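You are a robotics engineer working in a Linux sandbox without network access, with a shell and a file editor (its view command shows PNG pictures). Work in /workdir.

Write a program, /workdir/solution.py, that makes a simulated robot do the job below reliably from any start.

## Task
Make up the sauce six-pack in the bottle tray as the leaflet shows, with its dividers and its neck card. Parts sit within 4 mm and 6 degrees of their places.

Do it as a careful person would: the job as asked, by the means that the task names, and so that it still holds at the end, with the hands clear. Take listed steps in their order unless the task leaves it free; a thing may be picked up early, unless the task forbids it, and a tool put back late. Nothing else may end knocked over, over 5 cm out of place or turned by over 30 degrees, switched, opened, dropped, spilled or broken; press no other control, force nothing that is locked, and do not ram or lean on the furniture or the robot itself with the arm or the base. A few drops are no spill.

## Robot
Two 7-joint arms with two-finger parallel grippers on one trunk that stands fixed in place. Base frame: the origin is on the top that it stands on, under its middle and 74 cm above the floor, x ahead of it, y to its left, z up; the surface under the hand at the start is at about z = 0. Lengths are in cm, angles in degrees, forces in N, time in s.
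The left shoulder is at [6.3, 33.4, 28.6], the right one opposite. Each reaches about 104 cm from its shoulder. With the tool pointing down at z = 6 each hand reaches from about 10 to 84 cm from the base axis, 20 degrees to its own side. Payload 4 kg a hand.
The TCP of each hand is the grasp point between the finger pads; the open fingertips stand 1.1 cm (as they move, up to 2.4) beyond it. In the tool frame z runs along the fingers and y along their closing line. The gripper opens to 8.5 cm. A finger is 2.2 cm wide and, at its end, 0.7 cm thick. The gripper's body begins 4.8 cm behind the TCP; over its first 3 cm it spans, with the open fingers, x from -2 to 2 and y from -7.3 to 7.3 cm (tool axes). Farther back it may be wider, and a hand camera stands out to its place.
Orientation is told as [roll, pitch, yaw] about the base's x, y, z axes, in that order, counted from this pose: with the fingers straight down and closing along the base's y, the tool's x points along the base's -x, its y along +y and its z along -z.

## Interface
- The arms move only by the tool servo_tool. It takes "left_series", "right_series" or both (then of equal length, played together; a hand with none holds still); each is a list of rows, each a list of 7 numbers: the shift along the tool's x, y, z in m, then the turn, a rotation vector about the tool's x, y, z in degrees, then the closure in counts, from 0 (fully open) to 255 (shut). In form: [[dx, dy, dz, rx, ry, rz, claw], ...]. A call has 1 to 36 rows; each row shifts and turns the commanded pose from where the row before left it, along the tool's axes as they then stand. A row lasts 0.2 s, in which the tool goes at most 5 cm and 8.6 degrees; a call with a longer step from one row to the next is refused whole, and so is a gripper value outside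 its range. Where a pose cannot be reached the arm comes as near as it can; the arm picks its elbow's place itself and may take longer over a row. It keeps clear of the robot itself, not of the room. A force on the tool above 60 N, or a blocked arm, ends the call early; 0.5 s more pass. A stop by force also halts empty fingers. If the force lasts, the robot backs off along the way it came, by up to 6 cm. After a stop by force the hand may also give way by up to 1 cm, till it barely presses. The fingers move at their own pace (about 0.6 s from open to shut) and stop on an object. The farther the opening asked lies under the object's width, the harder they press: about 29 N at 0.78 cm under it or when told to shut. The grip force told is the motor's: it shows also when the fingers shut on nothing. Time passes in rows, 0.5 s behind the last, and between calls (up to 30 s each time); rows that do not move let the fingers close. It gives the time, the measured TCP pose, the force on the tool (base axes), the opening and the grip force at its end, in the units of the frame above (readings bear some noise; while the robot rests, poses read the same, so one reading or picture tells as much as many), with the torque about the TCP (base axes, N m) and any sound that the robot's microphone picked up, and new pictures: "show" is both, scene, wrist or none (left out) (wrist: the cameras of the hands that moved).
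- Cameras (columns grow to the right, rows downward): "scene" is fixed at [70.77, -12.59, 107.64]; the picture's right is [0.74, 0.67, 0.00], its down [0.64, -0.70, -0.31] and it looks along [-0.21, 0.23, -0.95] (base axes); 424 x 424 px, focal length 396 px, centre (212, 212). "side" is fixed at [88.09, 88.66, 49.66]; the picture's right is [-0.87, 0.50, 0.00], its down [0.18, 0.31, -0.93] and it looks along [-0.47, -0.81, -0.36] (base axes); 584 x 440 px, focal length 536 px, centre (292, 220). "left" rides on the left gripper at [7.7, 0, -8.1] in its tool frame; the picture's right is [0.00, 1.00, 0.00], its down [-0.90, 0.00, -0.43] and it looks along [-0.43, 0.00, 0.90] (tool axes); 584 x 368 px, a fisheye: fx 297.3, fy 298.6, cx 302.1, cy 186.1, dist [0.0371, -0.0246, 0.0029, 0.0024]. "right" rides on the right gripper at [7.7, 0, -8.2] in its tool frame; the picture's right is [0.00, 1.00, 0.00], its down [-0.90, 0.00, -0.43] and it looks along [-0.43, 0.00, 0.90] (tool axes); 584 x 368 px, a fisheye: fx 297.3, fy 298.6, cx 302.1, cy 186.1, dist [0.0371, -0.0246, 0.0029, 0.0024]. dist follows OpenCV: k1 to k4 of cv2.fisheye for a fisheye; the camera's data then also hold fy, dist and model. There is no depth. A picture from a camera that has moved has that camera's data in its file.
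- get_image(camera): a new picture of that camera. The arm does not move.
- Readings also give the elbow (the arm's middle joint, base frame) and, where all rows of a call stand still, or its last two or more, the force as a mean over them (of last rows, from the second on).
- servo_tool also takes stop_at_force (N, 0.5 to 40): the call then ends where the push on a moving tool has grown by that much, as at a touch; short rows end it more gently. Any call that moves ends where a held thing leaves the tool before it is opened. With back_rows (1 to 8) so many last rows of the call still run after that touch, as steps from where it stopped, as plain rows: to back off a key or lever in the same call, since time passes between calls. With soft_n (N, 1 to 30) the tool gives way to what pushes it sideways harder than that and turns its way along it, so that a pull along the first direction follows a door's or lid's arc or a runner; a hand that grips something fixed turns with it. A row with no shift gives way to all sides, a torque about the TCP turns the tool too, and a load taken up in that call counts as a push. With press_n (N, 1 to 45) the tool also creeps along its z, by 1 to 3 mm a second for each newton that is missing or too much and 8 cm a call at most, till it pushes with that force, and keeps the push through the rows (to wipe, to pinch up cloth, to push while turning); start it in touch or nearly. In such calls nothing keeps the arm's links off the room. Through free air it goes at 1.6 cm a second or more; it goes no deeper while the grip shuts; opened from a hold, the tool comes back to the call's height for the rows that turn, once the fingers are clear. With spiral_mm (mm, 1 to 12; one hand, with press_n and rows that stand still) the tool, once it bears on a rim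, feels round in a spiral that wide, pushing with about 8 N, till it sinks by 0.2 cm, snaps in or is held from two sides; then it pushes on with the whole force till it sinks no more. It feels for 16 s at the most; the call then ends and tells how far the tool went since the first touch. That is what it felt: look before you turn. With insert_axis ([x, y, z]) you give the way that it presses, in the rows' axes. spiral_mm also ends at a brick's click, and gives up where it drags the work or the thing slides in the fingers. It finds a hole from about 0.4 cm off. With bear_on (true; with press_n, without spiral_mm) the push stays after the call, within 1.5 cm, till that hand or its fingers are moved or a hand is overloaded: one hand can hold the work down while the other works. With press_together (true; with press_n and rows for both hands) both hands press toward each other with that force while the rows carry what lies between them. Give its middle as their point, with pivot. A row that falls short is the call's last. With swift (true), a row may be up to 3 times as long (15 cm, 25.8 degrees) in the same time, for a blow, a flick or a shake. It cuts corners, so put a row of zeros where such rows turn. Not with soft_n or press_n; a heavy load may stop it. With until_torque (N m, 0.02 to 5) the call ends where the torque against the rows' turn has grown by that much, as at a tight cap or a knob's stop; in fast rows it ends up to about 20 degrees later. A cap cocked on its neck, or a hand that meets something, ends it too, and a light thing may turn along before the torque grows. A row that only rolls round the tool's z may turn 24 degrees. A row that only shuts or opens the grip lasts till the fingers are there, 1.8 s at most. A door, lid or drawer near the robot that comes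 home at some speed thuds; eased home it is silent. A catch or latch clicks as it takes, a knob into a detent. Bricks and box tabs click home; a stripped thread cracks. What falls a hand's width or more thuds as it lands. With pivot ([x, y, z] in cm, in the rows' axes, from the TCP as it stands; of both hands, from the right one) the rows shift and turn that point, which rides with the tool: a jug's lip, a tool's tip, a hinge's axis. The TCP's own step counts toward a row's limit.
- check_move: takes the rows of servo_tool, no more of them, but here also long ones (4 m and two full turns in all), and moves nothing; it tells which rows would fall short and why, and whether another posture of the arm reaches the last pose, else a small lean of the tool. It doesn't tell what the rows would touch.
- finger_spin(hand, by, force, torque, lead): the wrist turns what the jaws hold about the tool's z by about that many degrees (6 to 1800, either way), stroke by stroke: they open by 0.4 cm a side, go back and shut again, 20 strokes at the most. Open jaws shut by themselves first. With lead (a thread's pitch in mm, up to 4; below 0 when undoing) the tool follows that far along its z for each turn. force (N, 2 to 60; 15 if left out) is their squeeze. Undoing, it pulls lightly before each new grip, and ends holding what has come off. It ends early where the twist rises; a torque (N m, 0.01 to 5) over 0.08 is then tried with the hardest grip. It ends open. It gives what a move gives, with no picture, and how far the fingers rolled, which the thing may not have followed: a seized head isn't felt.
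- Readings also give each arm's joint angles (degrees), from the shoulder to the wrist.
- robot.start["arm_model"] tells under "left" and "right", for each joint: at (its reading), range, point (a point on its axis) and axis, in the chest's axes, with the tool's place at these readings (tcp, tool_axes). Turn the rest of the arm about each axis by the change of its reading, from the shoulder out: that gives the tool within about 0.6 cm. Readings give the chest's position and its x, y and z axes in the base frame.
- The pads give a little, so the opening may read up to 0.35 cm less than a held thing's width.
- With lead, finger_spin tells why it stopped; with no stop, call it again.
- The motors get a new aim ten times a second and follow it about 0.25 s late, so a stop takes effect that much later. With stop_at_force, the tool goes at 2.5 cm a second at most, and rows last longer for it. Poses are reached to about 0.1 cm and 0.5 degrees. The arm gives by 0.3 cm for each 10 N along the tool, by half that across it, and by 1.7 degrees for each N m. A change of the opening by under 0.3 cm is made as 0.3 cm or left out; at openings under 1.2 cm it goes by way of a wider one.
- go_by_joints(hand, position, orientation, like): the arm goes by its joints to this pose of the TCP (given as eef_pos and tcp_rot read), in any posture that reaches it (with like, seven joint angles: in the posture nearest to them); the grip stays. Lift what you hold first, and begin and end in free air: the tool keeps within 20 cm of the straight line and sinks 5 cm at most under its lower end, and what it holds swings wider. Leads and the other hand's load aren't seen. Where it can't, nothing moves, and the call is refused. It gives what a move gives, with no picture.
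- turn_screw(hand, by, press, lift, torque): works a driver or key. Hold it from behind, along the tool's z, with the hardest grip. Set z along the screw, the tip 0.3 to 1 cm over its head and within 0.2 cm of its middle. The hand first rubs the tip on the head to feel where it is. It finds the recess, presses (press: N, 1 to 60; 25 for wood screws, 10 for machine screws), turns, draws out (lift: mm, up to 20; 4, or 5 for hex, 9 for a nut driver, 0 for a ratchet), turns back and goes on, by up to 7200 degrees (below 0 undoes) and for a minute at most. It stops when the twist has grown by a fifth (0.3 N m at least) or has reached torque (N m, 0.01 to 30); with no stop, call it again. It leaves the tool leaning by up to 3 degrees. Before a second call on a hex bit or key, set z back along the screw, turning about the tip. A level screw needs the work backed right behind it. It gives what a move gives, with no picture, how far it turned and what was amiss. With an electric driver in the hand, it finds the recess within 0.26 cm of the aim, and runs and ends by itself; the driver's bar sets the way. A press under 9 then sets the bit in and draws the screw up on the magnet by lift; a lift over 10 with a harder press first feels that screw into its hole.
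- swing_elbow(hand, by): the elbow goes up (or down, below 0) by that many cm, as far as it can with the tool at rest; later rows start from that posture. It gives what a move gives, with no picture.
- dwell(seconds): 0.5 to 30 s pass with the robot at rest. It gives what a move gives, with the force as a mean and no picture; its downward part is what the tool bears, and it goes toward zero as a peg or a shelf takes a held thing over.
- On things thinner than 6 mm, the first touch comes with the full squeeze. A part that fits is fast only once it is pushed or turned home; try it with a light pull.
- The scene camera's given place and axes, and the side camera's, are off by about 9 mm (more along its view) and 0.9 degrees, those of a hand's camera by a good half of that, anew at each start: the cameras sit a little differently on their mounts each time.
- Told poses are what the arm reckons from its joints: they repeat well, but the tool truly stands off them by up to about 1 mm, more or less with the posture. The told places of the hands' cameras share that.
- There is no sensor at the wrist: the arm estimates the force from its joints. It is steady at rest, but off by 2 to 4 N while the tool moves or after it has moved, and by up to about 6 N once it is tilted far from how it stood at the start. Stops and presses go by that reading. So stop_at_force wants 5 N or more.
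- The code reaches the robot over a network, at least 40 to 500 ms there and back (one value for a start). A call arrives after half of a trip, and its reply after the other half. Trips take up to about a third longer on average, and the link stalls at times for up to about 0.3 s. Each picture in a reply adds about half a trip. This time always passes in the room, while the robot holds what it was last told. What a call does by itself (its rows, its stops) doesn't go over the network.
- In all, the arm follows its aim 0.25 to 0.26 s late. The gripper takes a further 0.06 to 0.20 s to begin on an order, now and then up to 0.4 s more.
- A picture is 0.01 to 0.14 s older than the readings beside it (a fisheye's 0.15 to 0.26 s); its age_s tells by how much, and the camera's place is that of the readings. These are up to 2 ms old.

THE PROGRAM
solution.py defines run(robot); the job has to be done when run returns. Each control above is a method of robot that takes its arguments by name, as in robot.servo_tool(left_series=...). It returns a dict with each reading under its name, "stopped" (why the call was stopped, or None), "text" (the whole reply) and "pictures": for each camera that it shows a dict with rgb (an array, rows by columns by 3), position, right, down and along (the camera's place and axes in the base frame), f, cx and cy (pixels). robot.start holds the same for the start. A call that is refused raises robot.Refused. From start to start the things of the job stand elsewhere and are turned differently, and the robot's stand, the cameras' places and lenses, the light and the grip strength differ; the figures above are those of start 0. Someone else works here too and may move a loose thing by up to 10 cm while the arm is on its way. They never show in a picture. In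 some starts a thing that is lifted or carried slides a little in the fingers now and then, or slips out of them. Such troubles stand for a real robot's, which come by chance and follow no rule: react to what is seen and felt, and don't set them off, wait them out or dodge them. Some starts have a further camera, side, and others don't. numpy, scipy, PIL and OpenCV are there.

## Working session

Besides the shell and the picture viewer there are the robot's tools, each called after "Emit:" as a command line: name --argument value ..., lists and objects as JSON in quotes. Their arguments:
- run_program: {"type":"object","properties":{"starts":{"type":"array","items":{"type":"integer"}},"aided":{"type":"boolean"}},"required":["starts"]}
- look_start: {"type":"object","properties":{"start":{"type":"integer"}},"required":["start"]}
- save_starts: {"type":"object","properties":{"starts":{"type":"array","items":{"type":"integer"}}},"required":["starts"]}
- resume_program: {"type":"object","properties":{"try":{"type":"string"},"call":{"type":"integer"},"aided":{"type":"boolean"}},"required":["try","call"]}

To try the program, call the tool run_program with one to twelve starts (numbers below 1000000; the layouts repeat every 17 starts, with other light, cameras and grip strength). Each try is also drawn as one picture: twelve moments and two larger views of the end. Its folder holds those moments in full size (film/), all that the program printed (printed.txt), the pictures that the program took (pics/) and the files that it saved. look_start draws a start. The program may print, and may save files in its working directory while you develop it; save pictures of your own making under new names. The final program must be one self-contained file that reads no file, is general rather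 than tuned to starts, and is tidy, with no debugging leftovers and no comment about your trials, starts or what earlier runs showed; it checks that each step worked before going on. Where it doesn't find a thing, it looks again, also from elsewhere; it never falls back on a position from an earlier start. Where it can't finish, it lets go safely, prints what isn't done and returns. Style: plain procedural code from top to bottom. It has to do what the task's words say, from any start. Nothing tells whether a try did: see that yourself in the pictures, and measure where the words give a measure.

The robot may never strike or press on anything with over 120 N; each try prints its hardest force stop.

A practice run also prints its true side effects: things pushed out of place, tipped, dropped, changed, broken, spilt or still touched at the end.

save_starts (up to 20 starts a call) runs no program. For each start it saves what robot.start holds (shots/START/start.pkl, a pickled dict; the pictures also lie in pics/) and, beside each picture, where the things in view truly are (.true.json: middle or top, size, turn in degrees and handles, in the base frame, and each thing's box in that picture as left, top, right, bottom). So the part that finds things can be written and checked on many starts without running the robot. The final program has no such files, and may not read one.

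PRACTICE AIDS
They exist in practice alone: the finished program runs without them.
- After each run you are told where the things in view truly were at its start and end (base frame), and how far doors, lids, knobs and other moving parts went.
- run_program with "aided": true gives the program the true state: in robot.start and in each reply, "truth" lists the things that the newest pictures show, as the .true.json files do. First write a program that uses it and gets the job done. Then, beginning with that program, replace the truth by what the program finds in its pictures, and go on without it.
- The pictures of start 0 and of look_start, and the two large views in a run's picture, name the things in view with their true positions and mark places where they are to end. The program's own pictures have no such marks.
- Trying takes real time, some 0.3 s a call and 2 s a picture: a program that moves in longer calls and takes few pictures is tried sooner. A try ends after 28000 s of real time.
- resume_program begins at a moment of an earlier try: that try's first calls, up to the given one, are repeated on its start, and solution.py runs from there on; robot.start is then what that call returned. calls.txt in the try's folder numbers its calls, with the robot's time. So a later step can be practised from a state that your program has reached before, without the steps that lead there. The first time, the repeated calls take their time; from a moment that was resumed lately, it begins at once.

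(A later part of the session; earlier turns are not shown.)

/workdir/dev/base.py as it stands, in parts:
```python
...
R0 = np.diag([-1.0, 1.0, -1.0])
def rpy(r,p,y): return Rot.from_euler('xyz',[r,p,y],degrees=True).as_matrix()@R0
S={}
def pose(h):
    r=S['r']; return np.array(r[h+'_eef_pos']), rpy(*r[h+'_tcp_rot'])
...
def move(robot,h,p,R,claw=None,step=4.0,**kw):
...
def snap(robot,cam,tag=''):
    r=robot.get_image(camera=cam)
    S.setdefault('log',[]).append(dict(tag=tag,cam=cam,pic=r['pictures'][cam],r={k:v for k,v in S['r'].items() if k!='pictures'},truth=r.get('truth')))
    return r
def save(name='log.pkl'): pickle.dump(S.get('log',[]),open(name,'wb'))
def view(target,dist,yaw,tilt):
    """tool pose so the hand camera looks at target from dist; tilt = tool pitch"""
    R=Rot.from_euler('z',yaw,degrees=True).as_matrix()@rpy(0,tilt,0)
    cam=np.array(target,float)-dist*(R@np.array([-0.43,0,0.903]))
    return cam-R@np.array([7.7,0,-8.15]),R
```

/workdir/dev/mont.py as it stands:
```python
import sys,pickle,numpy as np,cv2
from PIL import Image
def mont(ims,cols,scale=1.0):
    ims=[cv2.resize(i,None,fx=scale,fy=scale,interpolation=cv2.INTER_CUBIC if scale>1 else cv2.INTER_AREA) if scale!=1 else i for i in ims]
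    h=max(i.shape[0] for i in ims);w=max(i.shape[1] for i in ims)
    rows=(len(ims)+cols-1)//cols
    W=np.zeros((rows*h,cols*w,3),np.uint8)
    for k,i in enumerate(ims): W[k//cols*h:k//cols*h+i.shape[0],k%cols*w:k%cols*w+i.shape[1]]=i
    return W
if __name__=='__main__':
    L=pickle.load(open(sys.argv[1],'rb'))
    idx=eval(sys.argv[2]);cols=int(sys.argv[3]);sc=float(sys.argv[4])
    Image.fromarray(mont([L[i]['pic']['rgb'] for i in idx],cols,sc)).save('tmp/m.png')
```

View /workdir/tmp/m.png

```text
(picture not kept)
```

```bash
cd /workdir; ls . dev tmp runs; cat > dev/kin.py <<'E'
class Arm:
    def __init__(s,m,start):
        C=np.array(start['chest axes'],float).T; c=np.array(start['chest position'],float)
        s.q0=np.radians(m['at']); s.lim=np.radians(m['range'])
        s.pt=np.array(m['point'])@C.T+c; s.ax=np.array(m['axis'])@C.T; s.ax/=np.linalg.norm(s.ax,axis=1)[:,None]
        s.tcp=C@np.array(m['tcp'])+c
        u,_,v=np.linalg.svd(C@np.array(m['tool_axes']).T); s.R=u@v
    def fk(s,q):
        R=np.eye(3);t=np.zeros(3);P=[];A=[]
        for i in range(7):
            P.append(R@s.pt[i]+t);A.append(R@s.ax[i])
            Ri=cv2.Rodrigues(s.ax[i]*(q[i]-s.q0[i]))[0]
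            t=t+R@(s.pt[i]-Ri@s.pt[i]);R=R@Ri
        return R@s.tcp+t,R@s.R,np.array(P),np.array(A)
    def ik(s,p,R,q,it=80):
        q=np.array(q,float)
        for _ in range(it):
            p1,R1,P,A=s.fk(q)
            e=np.r_[(p-p1)/30,cv2.Rodrigues(R@R1.T)[0].ravel()]
            if np.abs(e).max()<2e-4: return q
            J=np.vstack([np.cross(A,p1-P).T/30,A.T])
            dq=J.T@np.linalg.solve(J@J.T+1e-3*np.eye(6),e)
            q=np.clip(q+dq*min(1,0.4/np.abs(dq).max()),s.lim[:,0]+.05,s.lim[:,1]-.05)
E
cat > tmp/k.py <<'E'
exec(open('dev/base.py').read()); exec(open('dev/kin.py').read())
import re
for st in (0,2,5):
  d=pickle.load(open(f'shots/{st}/start.pkl','rb'))
  for h in ('left','right'):
    a=Arm(d['arm_model'][h],d)
    p,R,P,A=a.fk(np.zeros(7))
    print(st,h,p.round(2),R.round(2).tolist());print(np.c_[P,A].round(2))
d=pickle.load(open(f'shots/0/start.pkl','rb'));a=Arm(d['arm_model']['right'],d)
for l in pickle.load(open('runs/002_start0/log.pkl','rb')):
    r=l['r'];p,R,P,A=a.fk(np.radians(r['right_joint angles']))
    print((p-r['right_eef_pos']).round(2),Rot.from_matrix(R@rpy(*r['right_tcp_rot']).T).as_rotvec(degrees=True).round(2),(P[3]-r['right_elbow']).round(2))
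E
python3 tmp/k.py
```

```text
.:
dev
pics
runs
shots
solution.py
start0
tmp

dev:
base.py
e1.py
e2.py
mont.py

runs:
002_start0
003_start0

tmp:
leaf.py
leaf0.png
leaf1.png
m.png
scenes0.png
scenes1.png
summ.py
0 left [  5.99  32.87 133.05] [[-1.0, 0.0, 0.0], [-0.0, -1.0, 0.0], [0.0, 0.0, 1.0]]
[[  5.99  33.    15.75   0.     0.    -1.  ]
 [  5.99  33.53  28.58  -0.     1.     0.  ]
 [  5.99  34.18  49.62   0.    -0.     1.  ]
 [  5.99  33.55  70.66  -0.     1.    -0.  ]
 [  5.99  32.91  91.51   0.     0.     1.  ]
 [  5.99  32.89 102.1   -0.     1.    -0.  ]
 [  5.99  32.87 118.84   0.     0.     1.  ]]
0 right [  6.02 -32.87 133.05] [[-1.0, 0.0, 0.0], [-0.0, -1.0, -0.0], [0.0, -0.0, 1.0]]
[[  6.01 -33.    15.75   0.     0.     1.  ]
 [  6.01 -33.54  28.58  -0.     1.     0.  ]
 [  6.01 -34.18  49.62  -0.     0.    -1.  ]
 [  6.01 -33.53  70.66  -0.     1.     0.  ]
 [  6.01 -32.9   91.51  -0.     0.    -1.  ]
 [  6.01 -32.89 102.1   -0.     1.     0.  ]
 [  6.02 -32.87 118.85  -0.     0.    -1.  ]]
2 left [  6.    32.86 133.06] [[-1.0, -0.0, -0.0], [0.0, -1.0, -0.0], [-0.0, -0.0, 1.0]]
[[  6.02  33.    15.77   0.     0.    -1.  ]
 [  6.02  33.54  28.6    0.     1.     0.  ]
 [  6.02  34.17  49.64  -0.     0.     1.  ]
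 [  6.02  33.54  70.68   0.     1.     0.  ]
 [  6.02  32.9   91.52  -0.    -0.     1.  ]
 [  6.01  32.88 102.11   0.     1.     0.  ]
 [  6.01  32.86 118.86  -0.    -0.     1.  ]]
2 right [  6.02 -32.86 133.06] [[-1.0, 0.0, 0.0], [-0.0, -1.0, -0.0], [0.0, -0.0, 1.0]]
[[  6.02 -33.    15.77   0.     0.     1.  ]
 [  6.02 -33.54  28.6    0.     1.     0.  ]
 [  6.02 -34.17  49.64  -0.    -0.    -1.  ]
 [  6.02 -33.54  70.68  -0.     1.    -0.  ]
 [  6.01 -32.9   91.52   0.     0.    -1.  ]
 [  6.01 -32.88 102.11  -0.     1.     0.  ]
 [  6.01 -32.86 118.86  -0.     0.    -1.  ]]
5 left [  6.02  32.86 133.07] [[-1.0, 0.0, 0.0], [-0.0, -1.0, -0.0], [0.0, -0.0, 1.0]]
[[  6.01  33.01  15.77   0.     0.    -1.  ]
 [  6.01  33.55  28.6   -0.     1.     0.  ]
 [  6.01  34.19  49.64   0.     0.     1.  ]
 [  6.01  33.55  70.68  -0.     1.     0.  ]
 [  6.01  32.91  91.53   0.    -0.     1.  ]
 [  6.01  32.9  102.12  -0.     1.     0.  ]
 [  6.01  32.87 118.87   0.    -0.     1.  ]]
5 right [  6.   -32.86 133.05] [[-1.0, -0.0, -0.0], [0.0, -1.0, 0.0], [-0.0, 0.0, 1.0]]
[[  6.01 -32.99  15.77   0.     0.     1.  ]
 [  6.   -33.53  28.6   -0.     1.     0.  ]
 [  6.01 -34.17  49.64   0.    -0.    -1.  ]
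 [  6.01 -33.53  70.68   0.     1.    -0.  ]
 [  6.01 -32.89  91.52   0.    -0.    -1.  ]
 [  6.01 -32.87 102.1    0.     1.    -0.  ]
 [  6.   -32.86 118.85   0.    -0.    -1.  ]]
[-0.    0.03  0.  ] [ 0.02 -0.06  0.03] [-0.01 -0.06 -0.03]
[0.05 0.02 0.02] [ 0.08 -0.02  0.02] [ 0.04 -0.03 -0.01]
[-0.01  0.06  0.02] [0.03 0.02 0.05] [-0.04  0.05 -0.01]
[-0.05 -0.01  0.  ] [-0.07  0.04  0.03] [-0.02 -0.02  0.02]
[-0.01  0.02 -0.02] [ 0.02 -0.02  0.05] [-0.05  0.07 -0.02]
[ 0.07 -0.01 -0.02] [ 0.04 -0.02 -0.06] [-0.03  0.04 -0.  ]
[0.03 0.   0.01] [-0.05 -0.01 -0.02] [ 0.01 -0.    0.03]
[0.02 0.02 0.  ] [-0.01 -0.02  0.02] [0.03 0.   0.06]
[ 0.04 -0.04  0.01] [ 0.   -0.08 -0.07] [ 0.05 -0.    0.  ]
```

```bash
cd /workdir; cat > dev/e3.py <<'E'
def joints(h): return np.radians(S['r'][h+'_joint angles'])
def eul(R): return Rot.from_matrix(R@R0).as_euler('xyz',degrees=True)
def jmove(robot,h,p,R,seeds=60):
    a=S['arm'][h];q0=joints(h);rng=np.random.default_rng(0);best=None
    for i in range(seeds):
        q=q0.copy()
        if i: q=np.clip(q+rng.normal(0,[.5,.3,.7,.3,.8,.5,2]),a.lim[:,0],a.lim[:,1])
        q=a.ik(np.array(p,float),R,q)
        if q is None: continue
        P=a.fk(q)[2]
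        c=np.sum(np.maximum(0,.5-np.minimum(q-a.lim[:,0],a.lim[:,1]-q))**2)*20+np.sum((q-q0)[:6]**2)*.3-P[3][2]/30
        if best is None or c<best[0]: best=(c,q)
    q=best[1];t0=S['r']['t']
    S['r']=r=robot.go_by_joints(hand=h,position=[float(v) for v in p],orientation=[float(v) for v in eul(R)],like=[float(v) for v in np.degrees(q)])
    p2,R2=pose(h)
    print('jmove',h,np.round(p,1),'err',np.round(p2-p,2),np.round(Rot.from_matrix(R2@R.T).as_rotvec(degrees=True),2),r['stopped'],'dt',round(r['t']-t0,1),'dq',np.degrees(q-q0).round(),'qerr',(np.degrees(q)-r[h+'_joint angles']).round(1))
    return r
def grip(robot,h,c,n=1):
    S[h+'claw']=c
    S['r']=r=robot.servo_tool(**{h+'_series':[[0,0,0,0,0,0,c]]*n}); print('grip',c,r[h+'_opening'],r[h+'_grip_force'],r['t'],r['stopped'])
def init(robot):
    S['r']=robot.start; S['arm']={h:Arm(robot.start['arm_model'][h],robot.start) for h in ('left','right')}
E
cat > dev/e4.py <<'E'
def run(robot):
    init(robot)
    h='right'
    a=np.radians(92);ex=np.array([np.cos(a),np.sin(a),0]);ey=np.array([-np.sin(a),np.cos(a),0])
    def lp(u,v): return np.array([18.2,1,0])+u*ex+(v*19.3-9.65)*ey+np.array([0,0,v*26.5])
    r=jmove(robot,h,[45,-8,34],rpy(0,0,-179)); print(r['text'])
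    for u,v in [(-13,0.75),(0,0.75),(13,0.75),(13,0.45),(0,0.45),(-13,0.45),(-13,0.2),(0,0.2),(13,0.2)]:
        p,R=view(lp(u,v),17,180,-15 if v>0.3 else -5)
        jmove(robot,h,p,R); snap(robot,h,'leaf')
    jmove(robot,h,[40,0,30],rpy(0,0,-179))
    Rg=rpy(0,0,-90)
    Rs=np.array([[1,0,0],[0,0,-1],[0,1,0.]]).T
    jmove(robot,'left',[45,35,35],rpy(0,0,-90))
    for c,R,z,cl in [((31,-20),Rg,5.8,170),((35,-20),Rg,5.8,170),((52.5,-20),rpy(0,0,-161),5.5,170)]:
        jmove(robot,h,[*c,20],R)
        grip(robot,h,cl); snap(robot,h,'pre')
        move(robot,h,[*c,z],R); snap(robot,h,'at'); grip(robot,h,255); snap(robot,h,'grip')
        move(robot,h,[*c,28],R); snap(robot,h,'held')
        jmove(robot,h,[45,0,28],Rs)
        p,Rv=view((45,2,28),18,-90,20); jmove(robot,'left',p,Rv); snap(robot,'left','show')
        jmove(robot,'left',[45,30,38],Rv)
        jmove(robot,h,[*c,28],R); move(robot,h,[*c,12],R); move(robot,h,[*c,12],R)
        move(robot,h,[*c,z],R,step=1,stop_at_force=10); grip(robot,h,cl); move(robot,h,[*c,20],R)
    for c in range(0,256,15): grip(robot,h,c); snap(robot,h,'claw')
    save()
E
cat dev/base.py dev/kin.py dev/e3.py dev/e4.py > solution.py
```

```text
(no output)
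```

Emit:
run_program --starts '[0]' --aided true

```text
start 0: the program ran to its end; ended at 167 s after 114 calls; force stops 0; side effects: none; picture: runs/004_start0/film.png
truly, at the start (base frame, cm): long divider middle [31.0, -20.0, 3.5], turned 90.0 degrees; short divider middle [39.0, -20.0, 3.5], turned 90.0 degrees; short divider middle [35.0, -20.0, 3.5], turned 90.0 degrees; red sauce bottle middle [41.4, 20.9, 6.5], turned -20.0 degrees; red sauce bottle middle [58.2, 26.0, 6.5], turned -12.0 degrees; green sauce bottle middle [26.8, 43.4, 6.5], turned -167.0 degrees; green sauce bottle middle [33.3, 29.6, 6.5], turned 26.0 degrees; yellow sauce bottle middle [56.0, -2.1, 6.5], turned 148.0 degrees; yellow sauce bottle middle [48.3, 37.5, 6.5], turned -34.0 degrees; neck card middle [52.5, -20.0, 3.2], turned -161.0 degrees; bottle tray middle [40.0, 5.0, 2.6], turned 90.0 degrees; six-pack leaflet middle [18.2, 1.0, 13.3], turned 92.0 degrees
truly, at the end (base frame, cm): long divider middle [31.1, -20.0, 3.5], turned 90.0 degrees; short divider middle [39.0, -20.0, 3.5], turned 90.0 degrees; short divider middle [35.3, -20.2, 3.5], turned 90.0 degrees; red sauce bottle middle [41.4, 20.9, 6.5], turned -20.0 degrees; red sauce bottle middle [58.2, 26.0, 6.5], turned -12.0 degrees; green sauce bottle middle [26.8, 43.4, 6.5], turned -167.0 degrees; green sauce bottle middle [33.3, 29.6, 6.5], turned 26.0 degrees; yellow sauce bottle middle [56.0, -2.1, 6.5], turned 148.0 degrees; yellow sauce bottle middle [48.3, 37.5, 6.5], turned -34.0 degrees; neck card middle [52.5, -20.0, 3.2], turned -161.0 degrees; bottle tray middle [40.0, 5.0, 2.6], turned 90.0 degrees; six-pack leaflet middle [18.2, 1.0, 13.3], turned 92.0 degrees
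, 128.3, 15.2, 26.5, 50.3]
grip 170 2.79 0.0 107.9 None
move right [ 35 -20  20] err [-0.16 -0.13 -0.01] [ 0.3  0.  -0. ] None t 109.4 F [1.0, 1.5, -2.5] q [4.4, 10.3, -22.1, 118.0, 4.6, 52.4, 60.9]
jmove right [ 52.5 -20.   20. ] err [ 0.   -0.02  0.04] [0. 0. 0.] None dt 4.1 dq [  3.  19.  10. -30.   2.  11. -63.] qerr [-0.6  0.1 -0.8 -0.   0.5 -0.1 -0.5]
grip 170 2.79 0.1 114.3 None
move right [ 52.5 -20.    5.5] err [-0.01 -0.01 -0.07] [-0.03  0.09  0.1 ] None t 115.9 F [0.1, 0.6, -1.8] q [9.9, 41.9, -8.7, 97.6, 8.8, 41.2, -3.9]
grip 255 0.29 24.2 117.2 None
move right [ 52.5 -20.   28. ] err [ 0.13  0.06 -0.08] [0.  0.  0.1] None t 120.0 F [2.1, 0.2, -1.8] q [8.6, 25.9, -11.0, 78.7, 4.9, 76.0, -0.5]
jmove right [45  0 28] err [ 0.05  0.04 -0.02] [-0.1  0.1  0.2] None dt 6.7 dq [-16.  21.  -3.  39. -94.   3.  74.] qerr [ 0.9 -0.2  1.4  0.4 -0.6  1.1  0.5]
jmove left [45.  -0.7 35.6] err [-0.06 -0.09 -0.02] [ 0.1  -0.19 -0.07] None dt 3.0 dq [ 13.  28. -10. -41. -11.  22. -26.] qerr [-0.5 -0.  -1.  -0.2  0.4  0.1 -0.2]
jmove left [45 30 38] err [ 0.02  0.01 -0.02] [-0.3  -0.09 -0.03] None dt 2.9 dq [-11. -27.  13.  41.  11. -22.  26.] qerr [ 2.4  0.5  3.3 -0.1 -0.5  0.1  0.8]
jmove right [ 52.5 -20.   28. ] err [0.02 0.   0.01] [-0.06 -0.13  0.2 ] None dt 5.4 dq [ 27. -22.  21. -38.  87.  -3. -68.] qerr [ 0.4  0.1  0.8 -0.  -0.4  0.2  0.1]
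move right [ 52.5 -20.   12. ] err [-0.01  0.03 -0.06] [-0.03  0.09 -0.3 ] None t 139.6 F [2.9, 1.0, -1.1] q [17.8, 35.0, 3.6, 94.9, -2.7, 50.3, 5.6]
move right [ 52.5 -20.   12. ] err [-0.04 -0.02  0.06] [0.06 0.13 0.2 ] None t 140.4 F [2.9, 0.5, -0.9] q [17.6, 34.9, 3.4, 94.8, -2.7, 50.4, 6.1]
move right [ 52.5 -20.    5.5] err [-0.01  0.03 -0.02] [0.06 0.13 0.2 ] None t 143.7 F [0.9, 1.1, -3.4] q [17.3, 41.2, 2.9, 97.9, -3.1, 41.0, 6.4]
grip 170 2.79 0.0 144.7 None
move right [ 52.5 -20.   20. ] err [-0.04 -0.02  0.07] [ 0.19 -0.25  0.2 ] None t 146.1 F [-0.7, 0.5, -2.0] q [17.5, 28.6, 3.2, 88.8, -1.9, 62.4, 5.4]
grip 0 8.51 0.0 147.3 None
grip 15 8.01 0.1 148.5 None
grip 30 7.52 0.0 149.7 None
grip 45 7.0 0.1 150.8 None
grip 60 6.51 0.0 151.8 None
grip 75 6.01 0.0 153.0 None
grip 90 5.52 0.1 154.2 None
grip 105 4.99 0.1 155.3 None
grip 120 4.51 0.0 156.5 None
grip 135 4.0 0.1 157.6 None
grip 150 3.52 0.1 158.8 None
grip 165 2.99 0.0 160.0 None
grip 180 2.53 0.1 161.1 None
grip 195 2.0 0.0 162.3 None
grip 210 1.52 0.0 163.4 None
grip 225 0.99 0.0 164.6 None
grip 240 0.44 0.1 165.7 None
grip 255 0.0 23.5 166.9 None
```

```bash
cd /workdir; grep -v '^grip' runs/004_start0/printed.txt | cut -c1-200 | sed -n '1,2p;22,42p'; grep '^grip' runs/004_start0/printed.txt | head -9; python3 dev/mont.py runs/004_start0/log.pkl "[0,1,2,5,4,3,6,7,8]" 3 1
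```

```text
jmove right [45 -8 34] err [-0.03  0.01 -0.05] [0.2 0.1 0.2] None dt 10.1 dq [   2.   -0.    2.   -3.   -1.    3. -179.] qerr [-0.3  0.1 -0.7 -0.2  0.5  0.2 -0.6]
t: 10.1
jmove right [14.9  0.8 26.9] err [ 0.02  0.06 -0.07] [-0.19 -0.2   0.25] None dt 2.2 dq [ 15.  16.  -4. -16.   4.  -2. -20.] qerr [-0.4 -0.2 -0.2  0.2 -0.3 -0.   0.2]
jmove right [14.4 13.8 26.9] err [ 0.01  0.04 -0.07] [0.1  0.1  0.17] None dt 2.1 dq [ 14.  15.   4. -22.   4.   5. -11.] qerr [ 0.  -0.1 -0.1 -0.1  0.2  0.2 -0.4]
jmove right [20.2 14.  19. ] err [ 0.02  0.02 -0.04] [0.19 0.2  0.15] None dt 1.6 dq [-1.  6.  7.  3. -1. -8.  9.] qerr [-0.1  0.  -0.4 -0.1  0.5  0.2 -0.7]
jmove right [20.7  1.  19. ] err [ 0.03 -0.01  0.02] [-0.1  -0.3   0.13] None dt 2.1 dq [ -7. -14.   5.  23.  -5.  -7.  13.] qerr [ 0.2  0.   0.5 -0.  -0.5  0.1  0.4]
jmove right [ 21.1 -12.   19. ] err [-0.01 -0.03  0.05] [-0.   0.1  0. ] None dt 1.9 dq [-14. -11.   2.  16.  -1.  -2.  16.] qerr [-0.4  0.1 -0.5  0.   0.2 -0.2 -0.3]
jmove right [ 24.7 -11.8  12.5] err [-0.01 -0.04  0.01] [0.  0.2 0. ] None dt 2.2 dq [ -7.   7. -12.   7.  14. -21. -14.] qerr [-0.6  0.1 -0.9  0.1  0.7 -0.2 -1. ]
jmove right [24.2  1.2 12.5] err [ 0.    0.05 -0.08] [-0.1   0.2   0.01] None dt 1.9 dq [ 16.  10.   0. -17.   3.   7. -16.] qerr [-0.7 -0.1 -0.9  0.2  0.7 -0.2 -0.7]
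jmove right [23.8 14.2 12.5] err [-0.04 -0.03 -0.01] [-0.1   0.2   0.01] None dt 2.1 dq [ 13.  11.   4. -23.  -1.  10.  -6.] qerr [-0.2 -0.  -0.3  0.   0.4 -0.1 -0.4]
jmove right [40  0 30] err [-0.04 -0.05 -0.02] [0.1 0.1 0.1] None dt 2.5 dq [-16. -16.  10.  -9.  -3.  22.  27.] qerr [ 0.8  0.   1.2 -0.1 -0.3  0.   0.2]
jmove left [45 35 35] err [-0.01 -0.01 -0.01] [-0.1  0.1 -0. ] None dt 4.7 dq [  7. -10.  -8.   2.  11.  -0.  74.] qerr [ 0.2 -0.1  0.  -0.   0.1 -0.1 -0.2]
jmove right [ 31 -20  20] err [-0.06 -0.01  0.  ] [ 0.  -0.1  0.1] None dt 6.3 dq [-19. -18.  -1.  45.  -1. -27. 107.] qerr [ 4.5 -0.1  5.1 -0.  -0.7  0.1  0.7]
move right [ 31.  -20.    5.8] err [ 0.04 -0.01 -0.01] [-0.1  0.1 -0. ] None t 45.5 F [0.0, 0.9, -2.0] q [24.0, 25.8, -4.1, 135.6, 5.6, 18.9, 57.1]
move right [ 31 -20  28] err [-0.05 -0.12 -0.02] [0.  0.  0.1] None t 48.8 F [1.3, 0.2, -3.4] q [18.8, -1.3, -8.0, 113.2, -0.2, 68.1, 63.3]
jmove right [45  0 28] err [ 0.03  0.01 -0.02] [-0.   0.3  0.1] None dt 6.0 dq [-24.  48.  -3.   4. -90.  13.  10.] qerr [ 0.5 -0.1  0.8  0.2 -0.3  0.5  0.5]
jmove left [45.  -0.7 35.6] err [-0.05 -0.01 -0.03] [-0.1   0.09 -0.17] None dt 4.0 dq [ 17.  27. -31. -47.  11.  28. -53.] qerr [-0.   0.1 -0.2 -0.2  0.2  0.1 -0.2]
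jmove left [45 30 38] err [0.02 0.04 0.  ] [-0.2  -0.09  0.17] None dt 3.0 dq [ -9. -27.  13.  41.  12. -22.  26.] qerr [ 1.5  0.3  1.8  0.  -0.4 -0.1  0.6]
jmove right [ 31 -20  28] err [ 0.04 -0.06  0.01] [ 0.   0.  -0.1] None dt 6.0 dq [  5. -47. -15.  -5.  90. -13. -10.] qerr [-2.8  0.1 -2.7 -0.  -0.1  0.1  0.1]
move right [ 31 -20  12] err [-0.14  0.09  0.  ] [-0.  -0.1 -0.1] None t 69.4 F [0.0, 0.1, -1.4] q [8.7, 16.7, -22.8, 131.2, 11.6, 33.9, 49.7]
move right [ 31 -20  12] err [ 0.08 -0.03  0.  ] [0.  0.  0.4] None t 70.3 F [-0.8, 0.1, -1.3] q [8.3, 16.8, -22.8, 130.9, 11.6, 34.1, 50.5]
move right [ 31.  -20.    5.8] err [ 0.02 -0.06  0.03] [ 0.   0.1 -0.2] None t 73.5 F [-0.7, 1.3, 0.5] q [15.5, 26.7, -15.0, 135.3, 19.8, 20.0, 42.1]
move right [ 31 -20  20] err [-0.03 -0.01 -0.05] [-0.  -0.1 -0.2] None t 76.1 F [2.3, 1.1, -1.6] q [2.5, 6.2, -26.9, 123.1, 3.6, 51.4, 58.4]
grip 170 2.79 0.0 43.9 None
grip 255 0.29 23.9 46.9 None
grip 170 2.79 0.0 74.7 None
grip 170 2.79 0.0 78.1 None
grip 255 0.29 24.4 81.2 None
grip 170 2.79 0.0 107.9 None
grip 170 2.79 0.1 114.3 None
grip 255 0.29 24.2 117.2 None
grip 170 2.79 0.0 144.7 None
```

View /workdir/tmp/m.png

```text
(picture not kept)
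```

```bash
cd /workdir; python3 dev/mont.py runs/004_start0/log.pkl "[9,12,13,14,17,18,19,22,23]" 3 1
```

```text
(no output)
```

View /workdir/tmp/m.png

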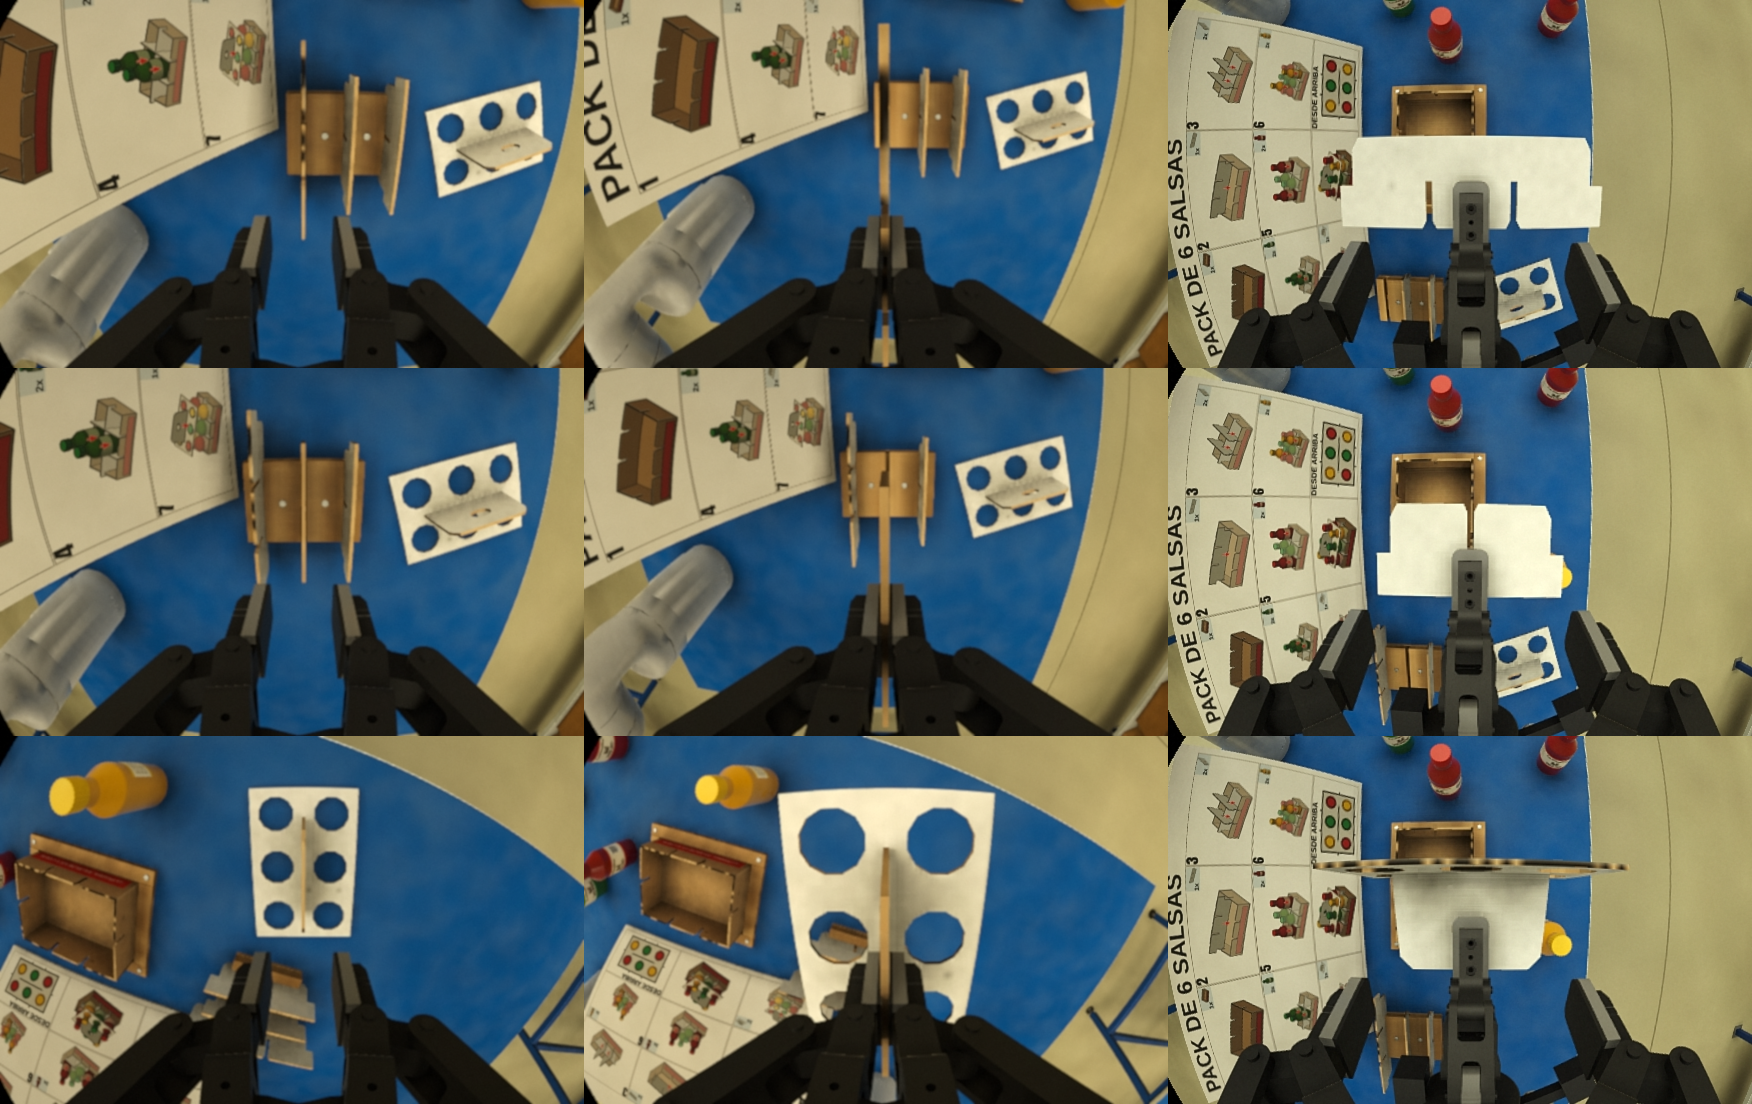

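```bash
cd /workdir; cat > dev/cam.py <<'E'
import numpy as np, cv2
def proj(p,P):
    d=np.asarray(P,float)-p['position']
    x,y,z=d@p['right'],d@p['down'],d@p['along']
    if p.get('model')=='fisheye':
        r=np.hypot(x,y);th=np.arctan2(r,z);k=p['dist']
        td=th*(1+k[0]*th**2+k[1]*th**4+k[2]*th**6+k[3]*th**8)
        s=td/np.maximum(r,1e-9)
        return np.stack([p['cx']+p['f']*x*s,p['cy']+p['fy']*y*s],-1)
    return np.stack([p['cx']+p['f']*x/z,p['cy']+p['f']*y/z],-1)
def rect(p,o,ex,ey,xr,yr,ppc=50,grid=True):
    u,v=np.meshgrid(np.arange(xr[0]*ppc,xr[1]*ppc)/ppc,np.arange(yr[1]*ppc,yr[0]*ppc,-1)/ppc)
    m=proj(p,np.array(o)+u[...,None]*np.array(ex)+v[...,None]*np.array(ey)).astype(np.float32)
    im=cv2.remap(p['rgb'],m[...,0],m[...,1],cv2.INTER_CUBIC)
    if grid:
        ov=im.copy()
        for x in range(int(np.ceil(xr[0])),int(xr[1])+1):
            X=int((x-xr[0])*ppc);cv2.line(ov,(X,0),(X,9999),(255,0,255),1);cv2.putText(im,str(x),(X+2,12),0,.4,(0,255,0),1)
        for y in range(int(np.ceil(yr[0])),int(yr[1])+1):
            Y=int((yr[1]-y)*ppc);cv2.line(ov,(0,Y),(9999,Y),(255,0,255),1);cv2.putText(im,str(y),(2,Y-2),0,.4,(0,255,0),1)
        im=cv2.addWeighted(im,.7,ov,.3,0)
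    return im
E
cat > tmp/r.py <<'E'
import sys;sys.path.insert(0,'dev')
from mont import *;from cam import *
exec(open('dev/base.py').read())
L=pickle.load(open('runs/004_start0/log.pkl','rb'))
ims=[]
for i in (13,18,23):
    l=L[i];r=l['r'];p=np.array(r['right_eef_pos']);R=rpy(*r['right_tcp_rot'])
    ims.append(rect(l['pic'],p+np.array([0,0,.15]),R[:,0],-R[:,2],(-10,10),(-7,2),45))
L=pickle.load(open('runs/002_start0/log.pkl','rb'))
a=np.radians(-161)
ims.append(rect(L[8]['pic'],(52.5,-20,.3),(np.cos(a),np.sin(a),0),(-np.sin(a),np.cos(a),0),(-10,10),(-3,6),45))
ims.append(rect(L[8]['pic'],(52.5,-20,0),(np.cos(a),np.sin(a),0),(0,0,1),(-10,10),(-1,8),45))
ims.append(rect(L[0]['pic'],(45.15,5,0),(0,1,0),(0,0,1),(-10,10),(-1,8),45))
Image.fromarray(mont(ims,2)).save('tmp/m.png')
E
python3 tmp/r.py
```

```text
(no output)
```

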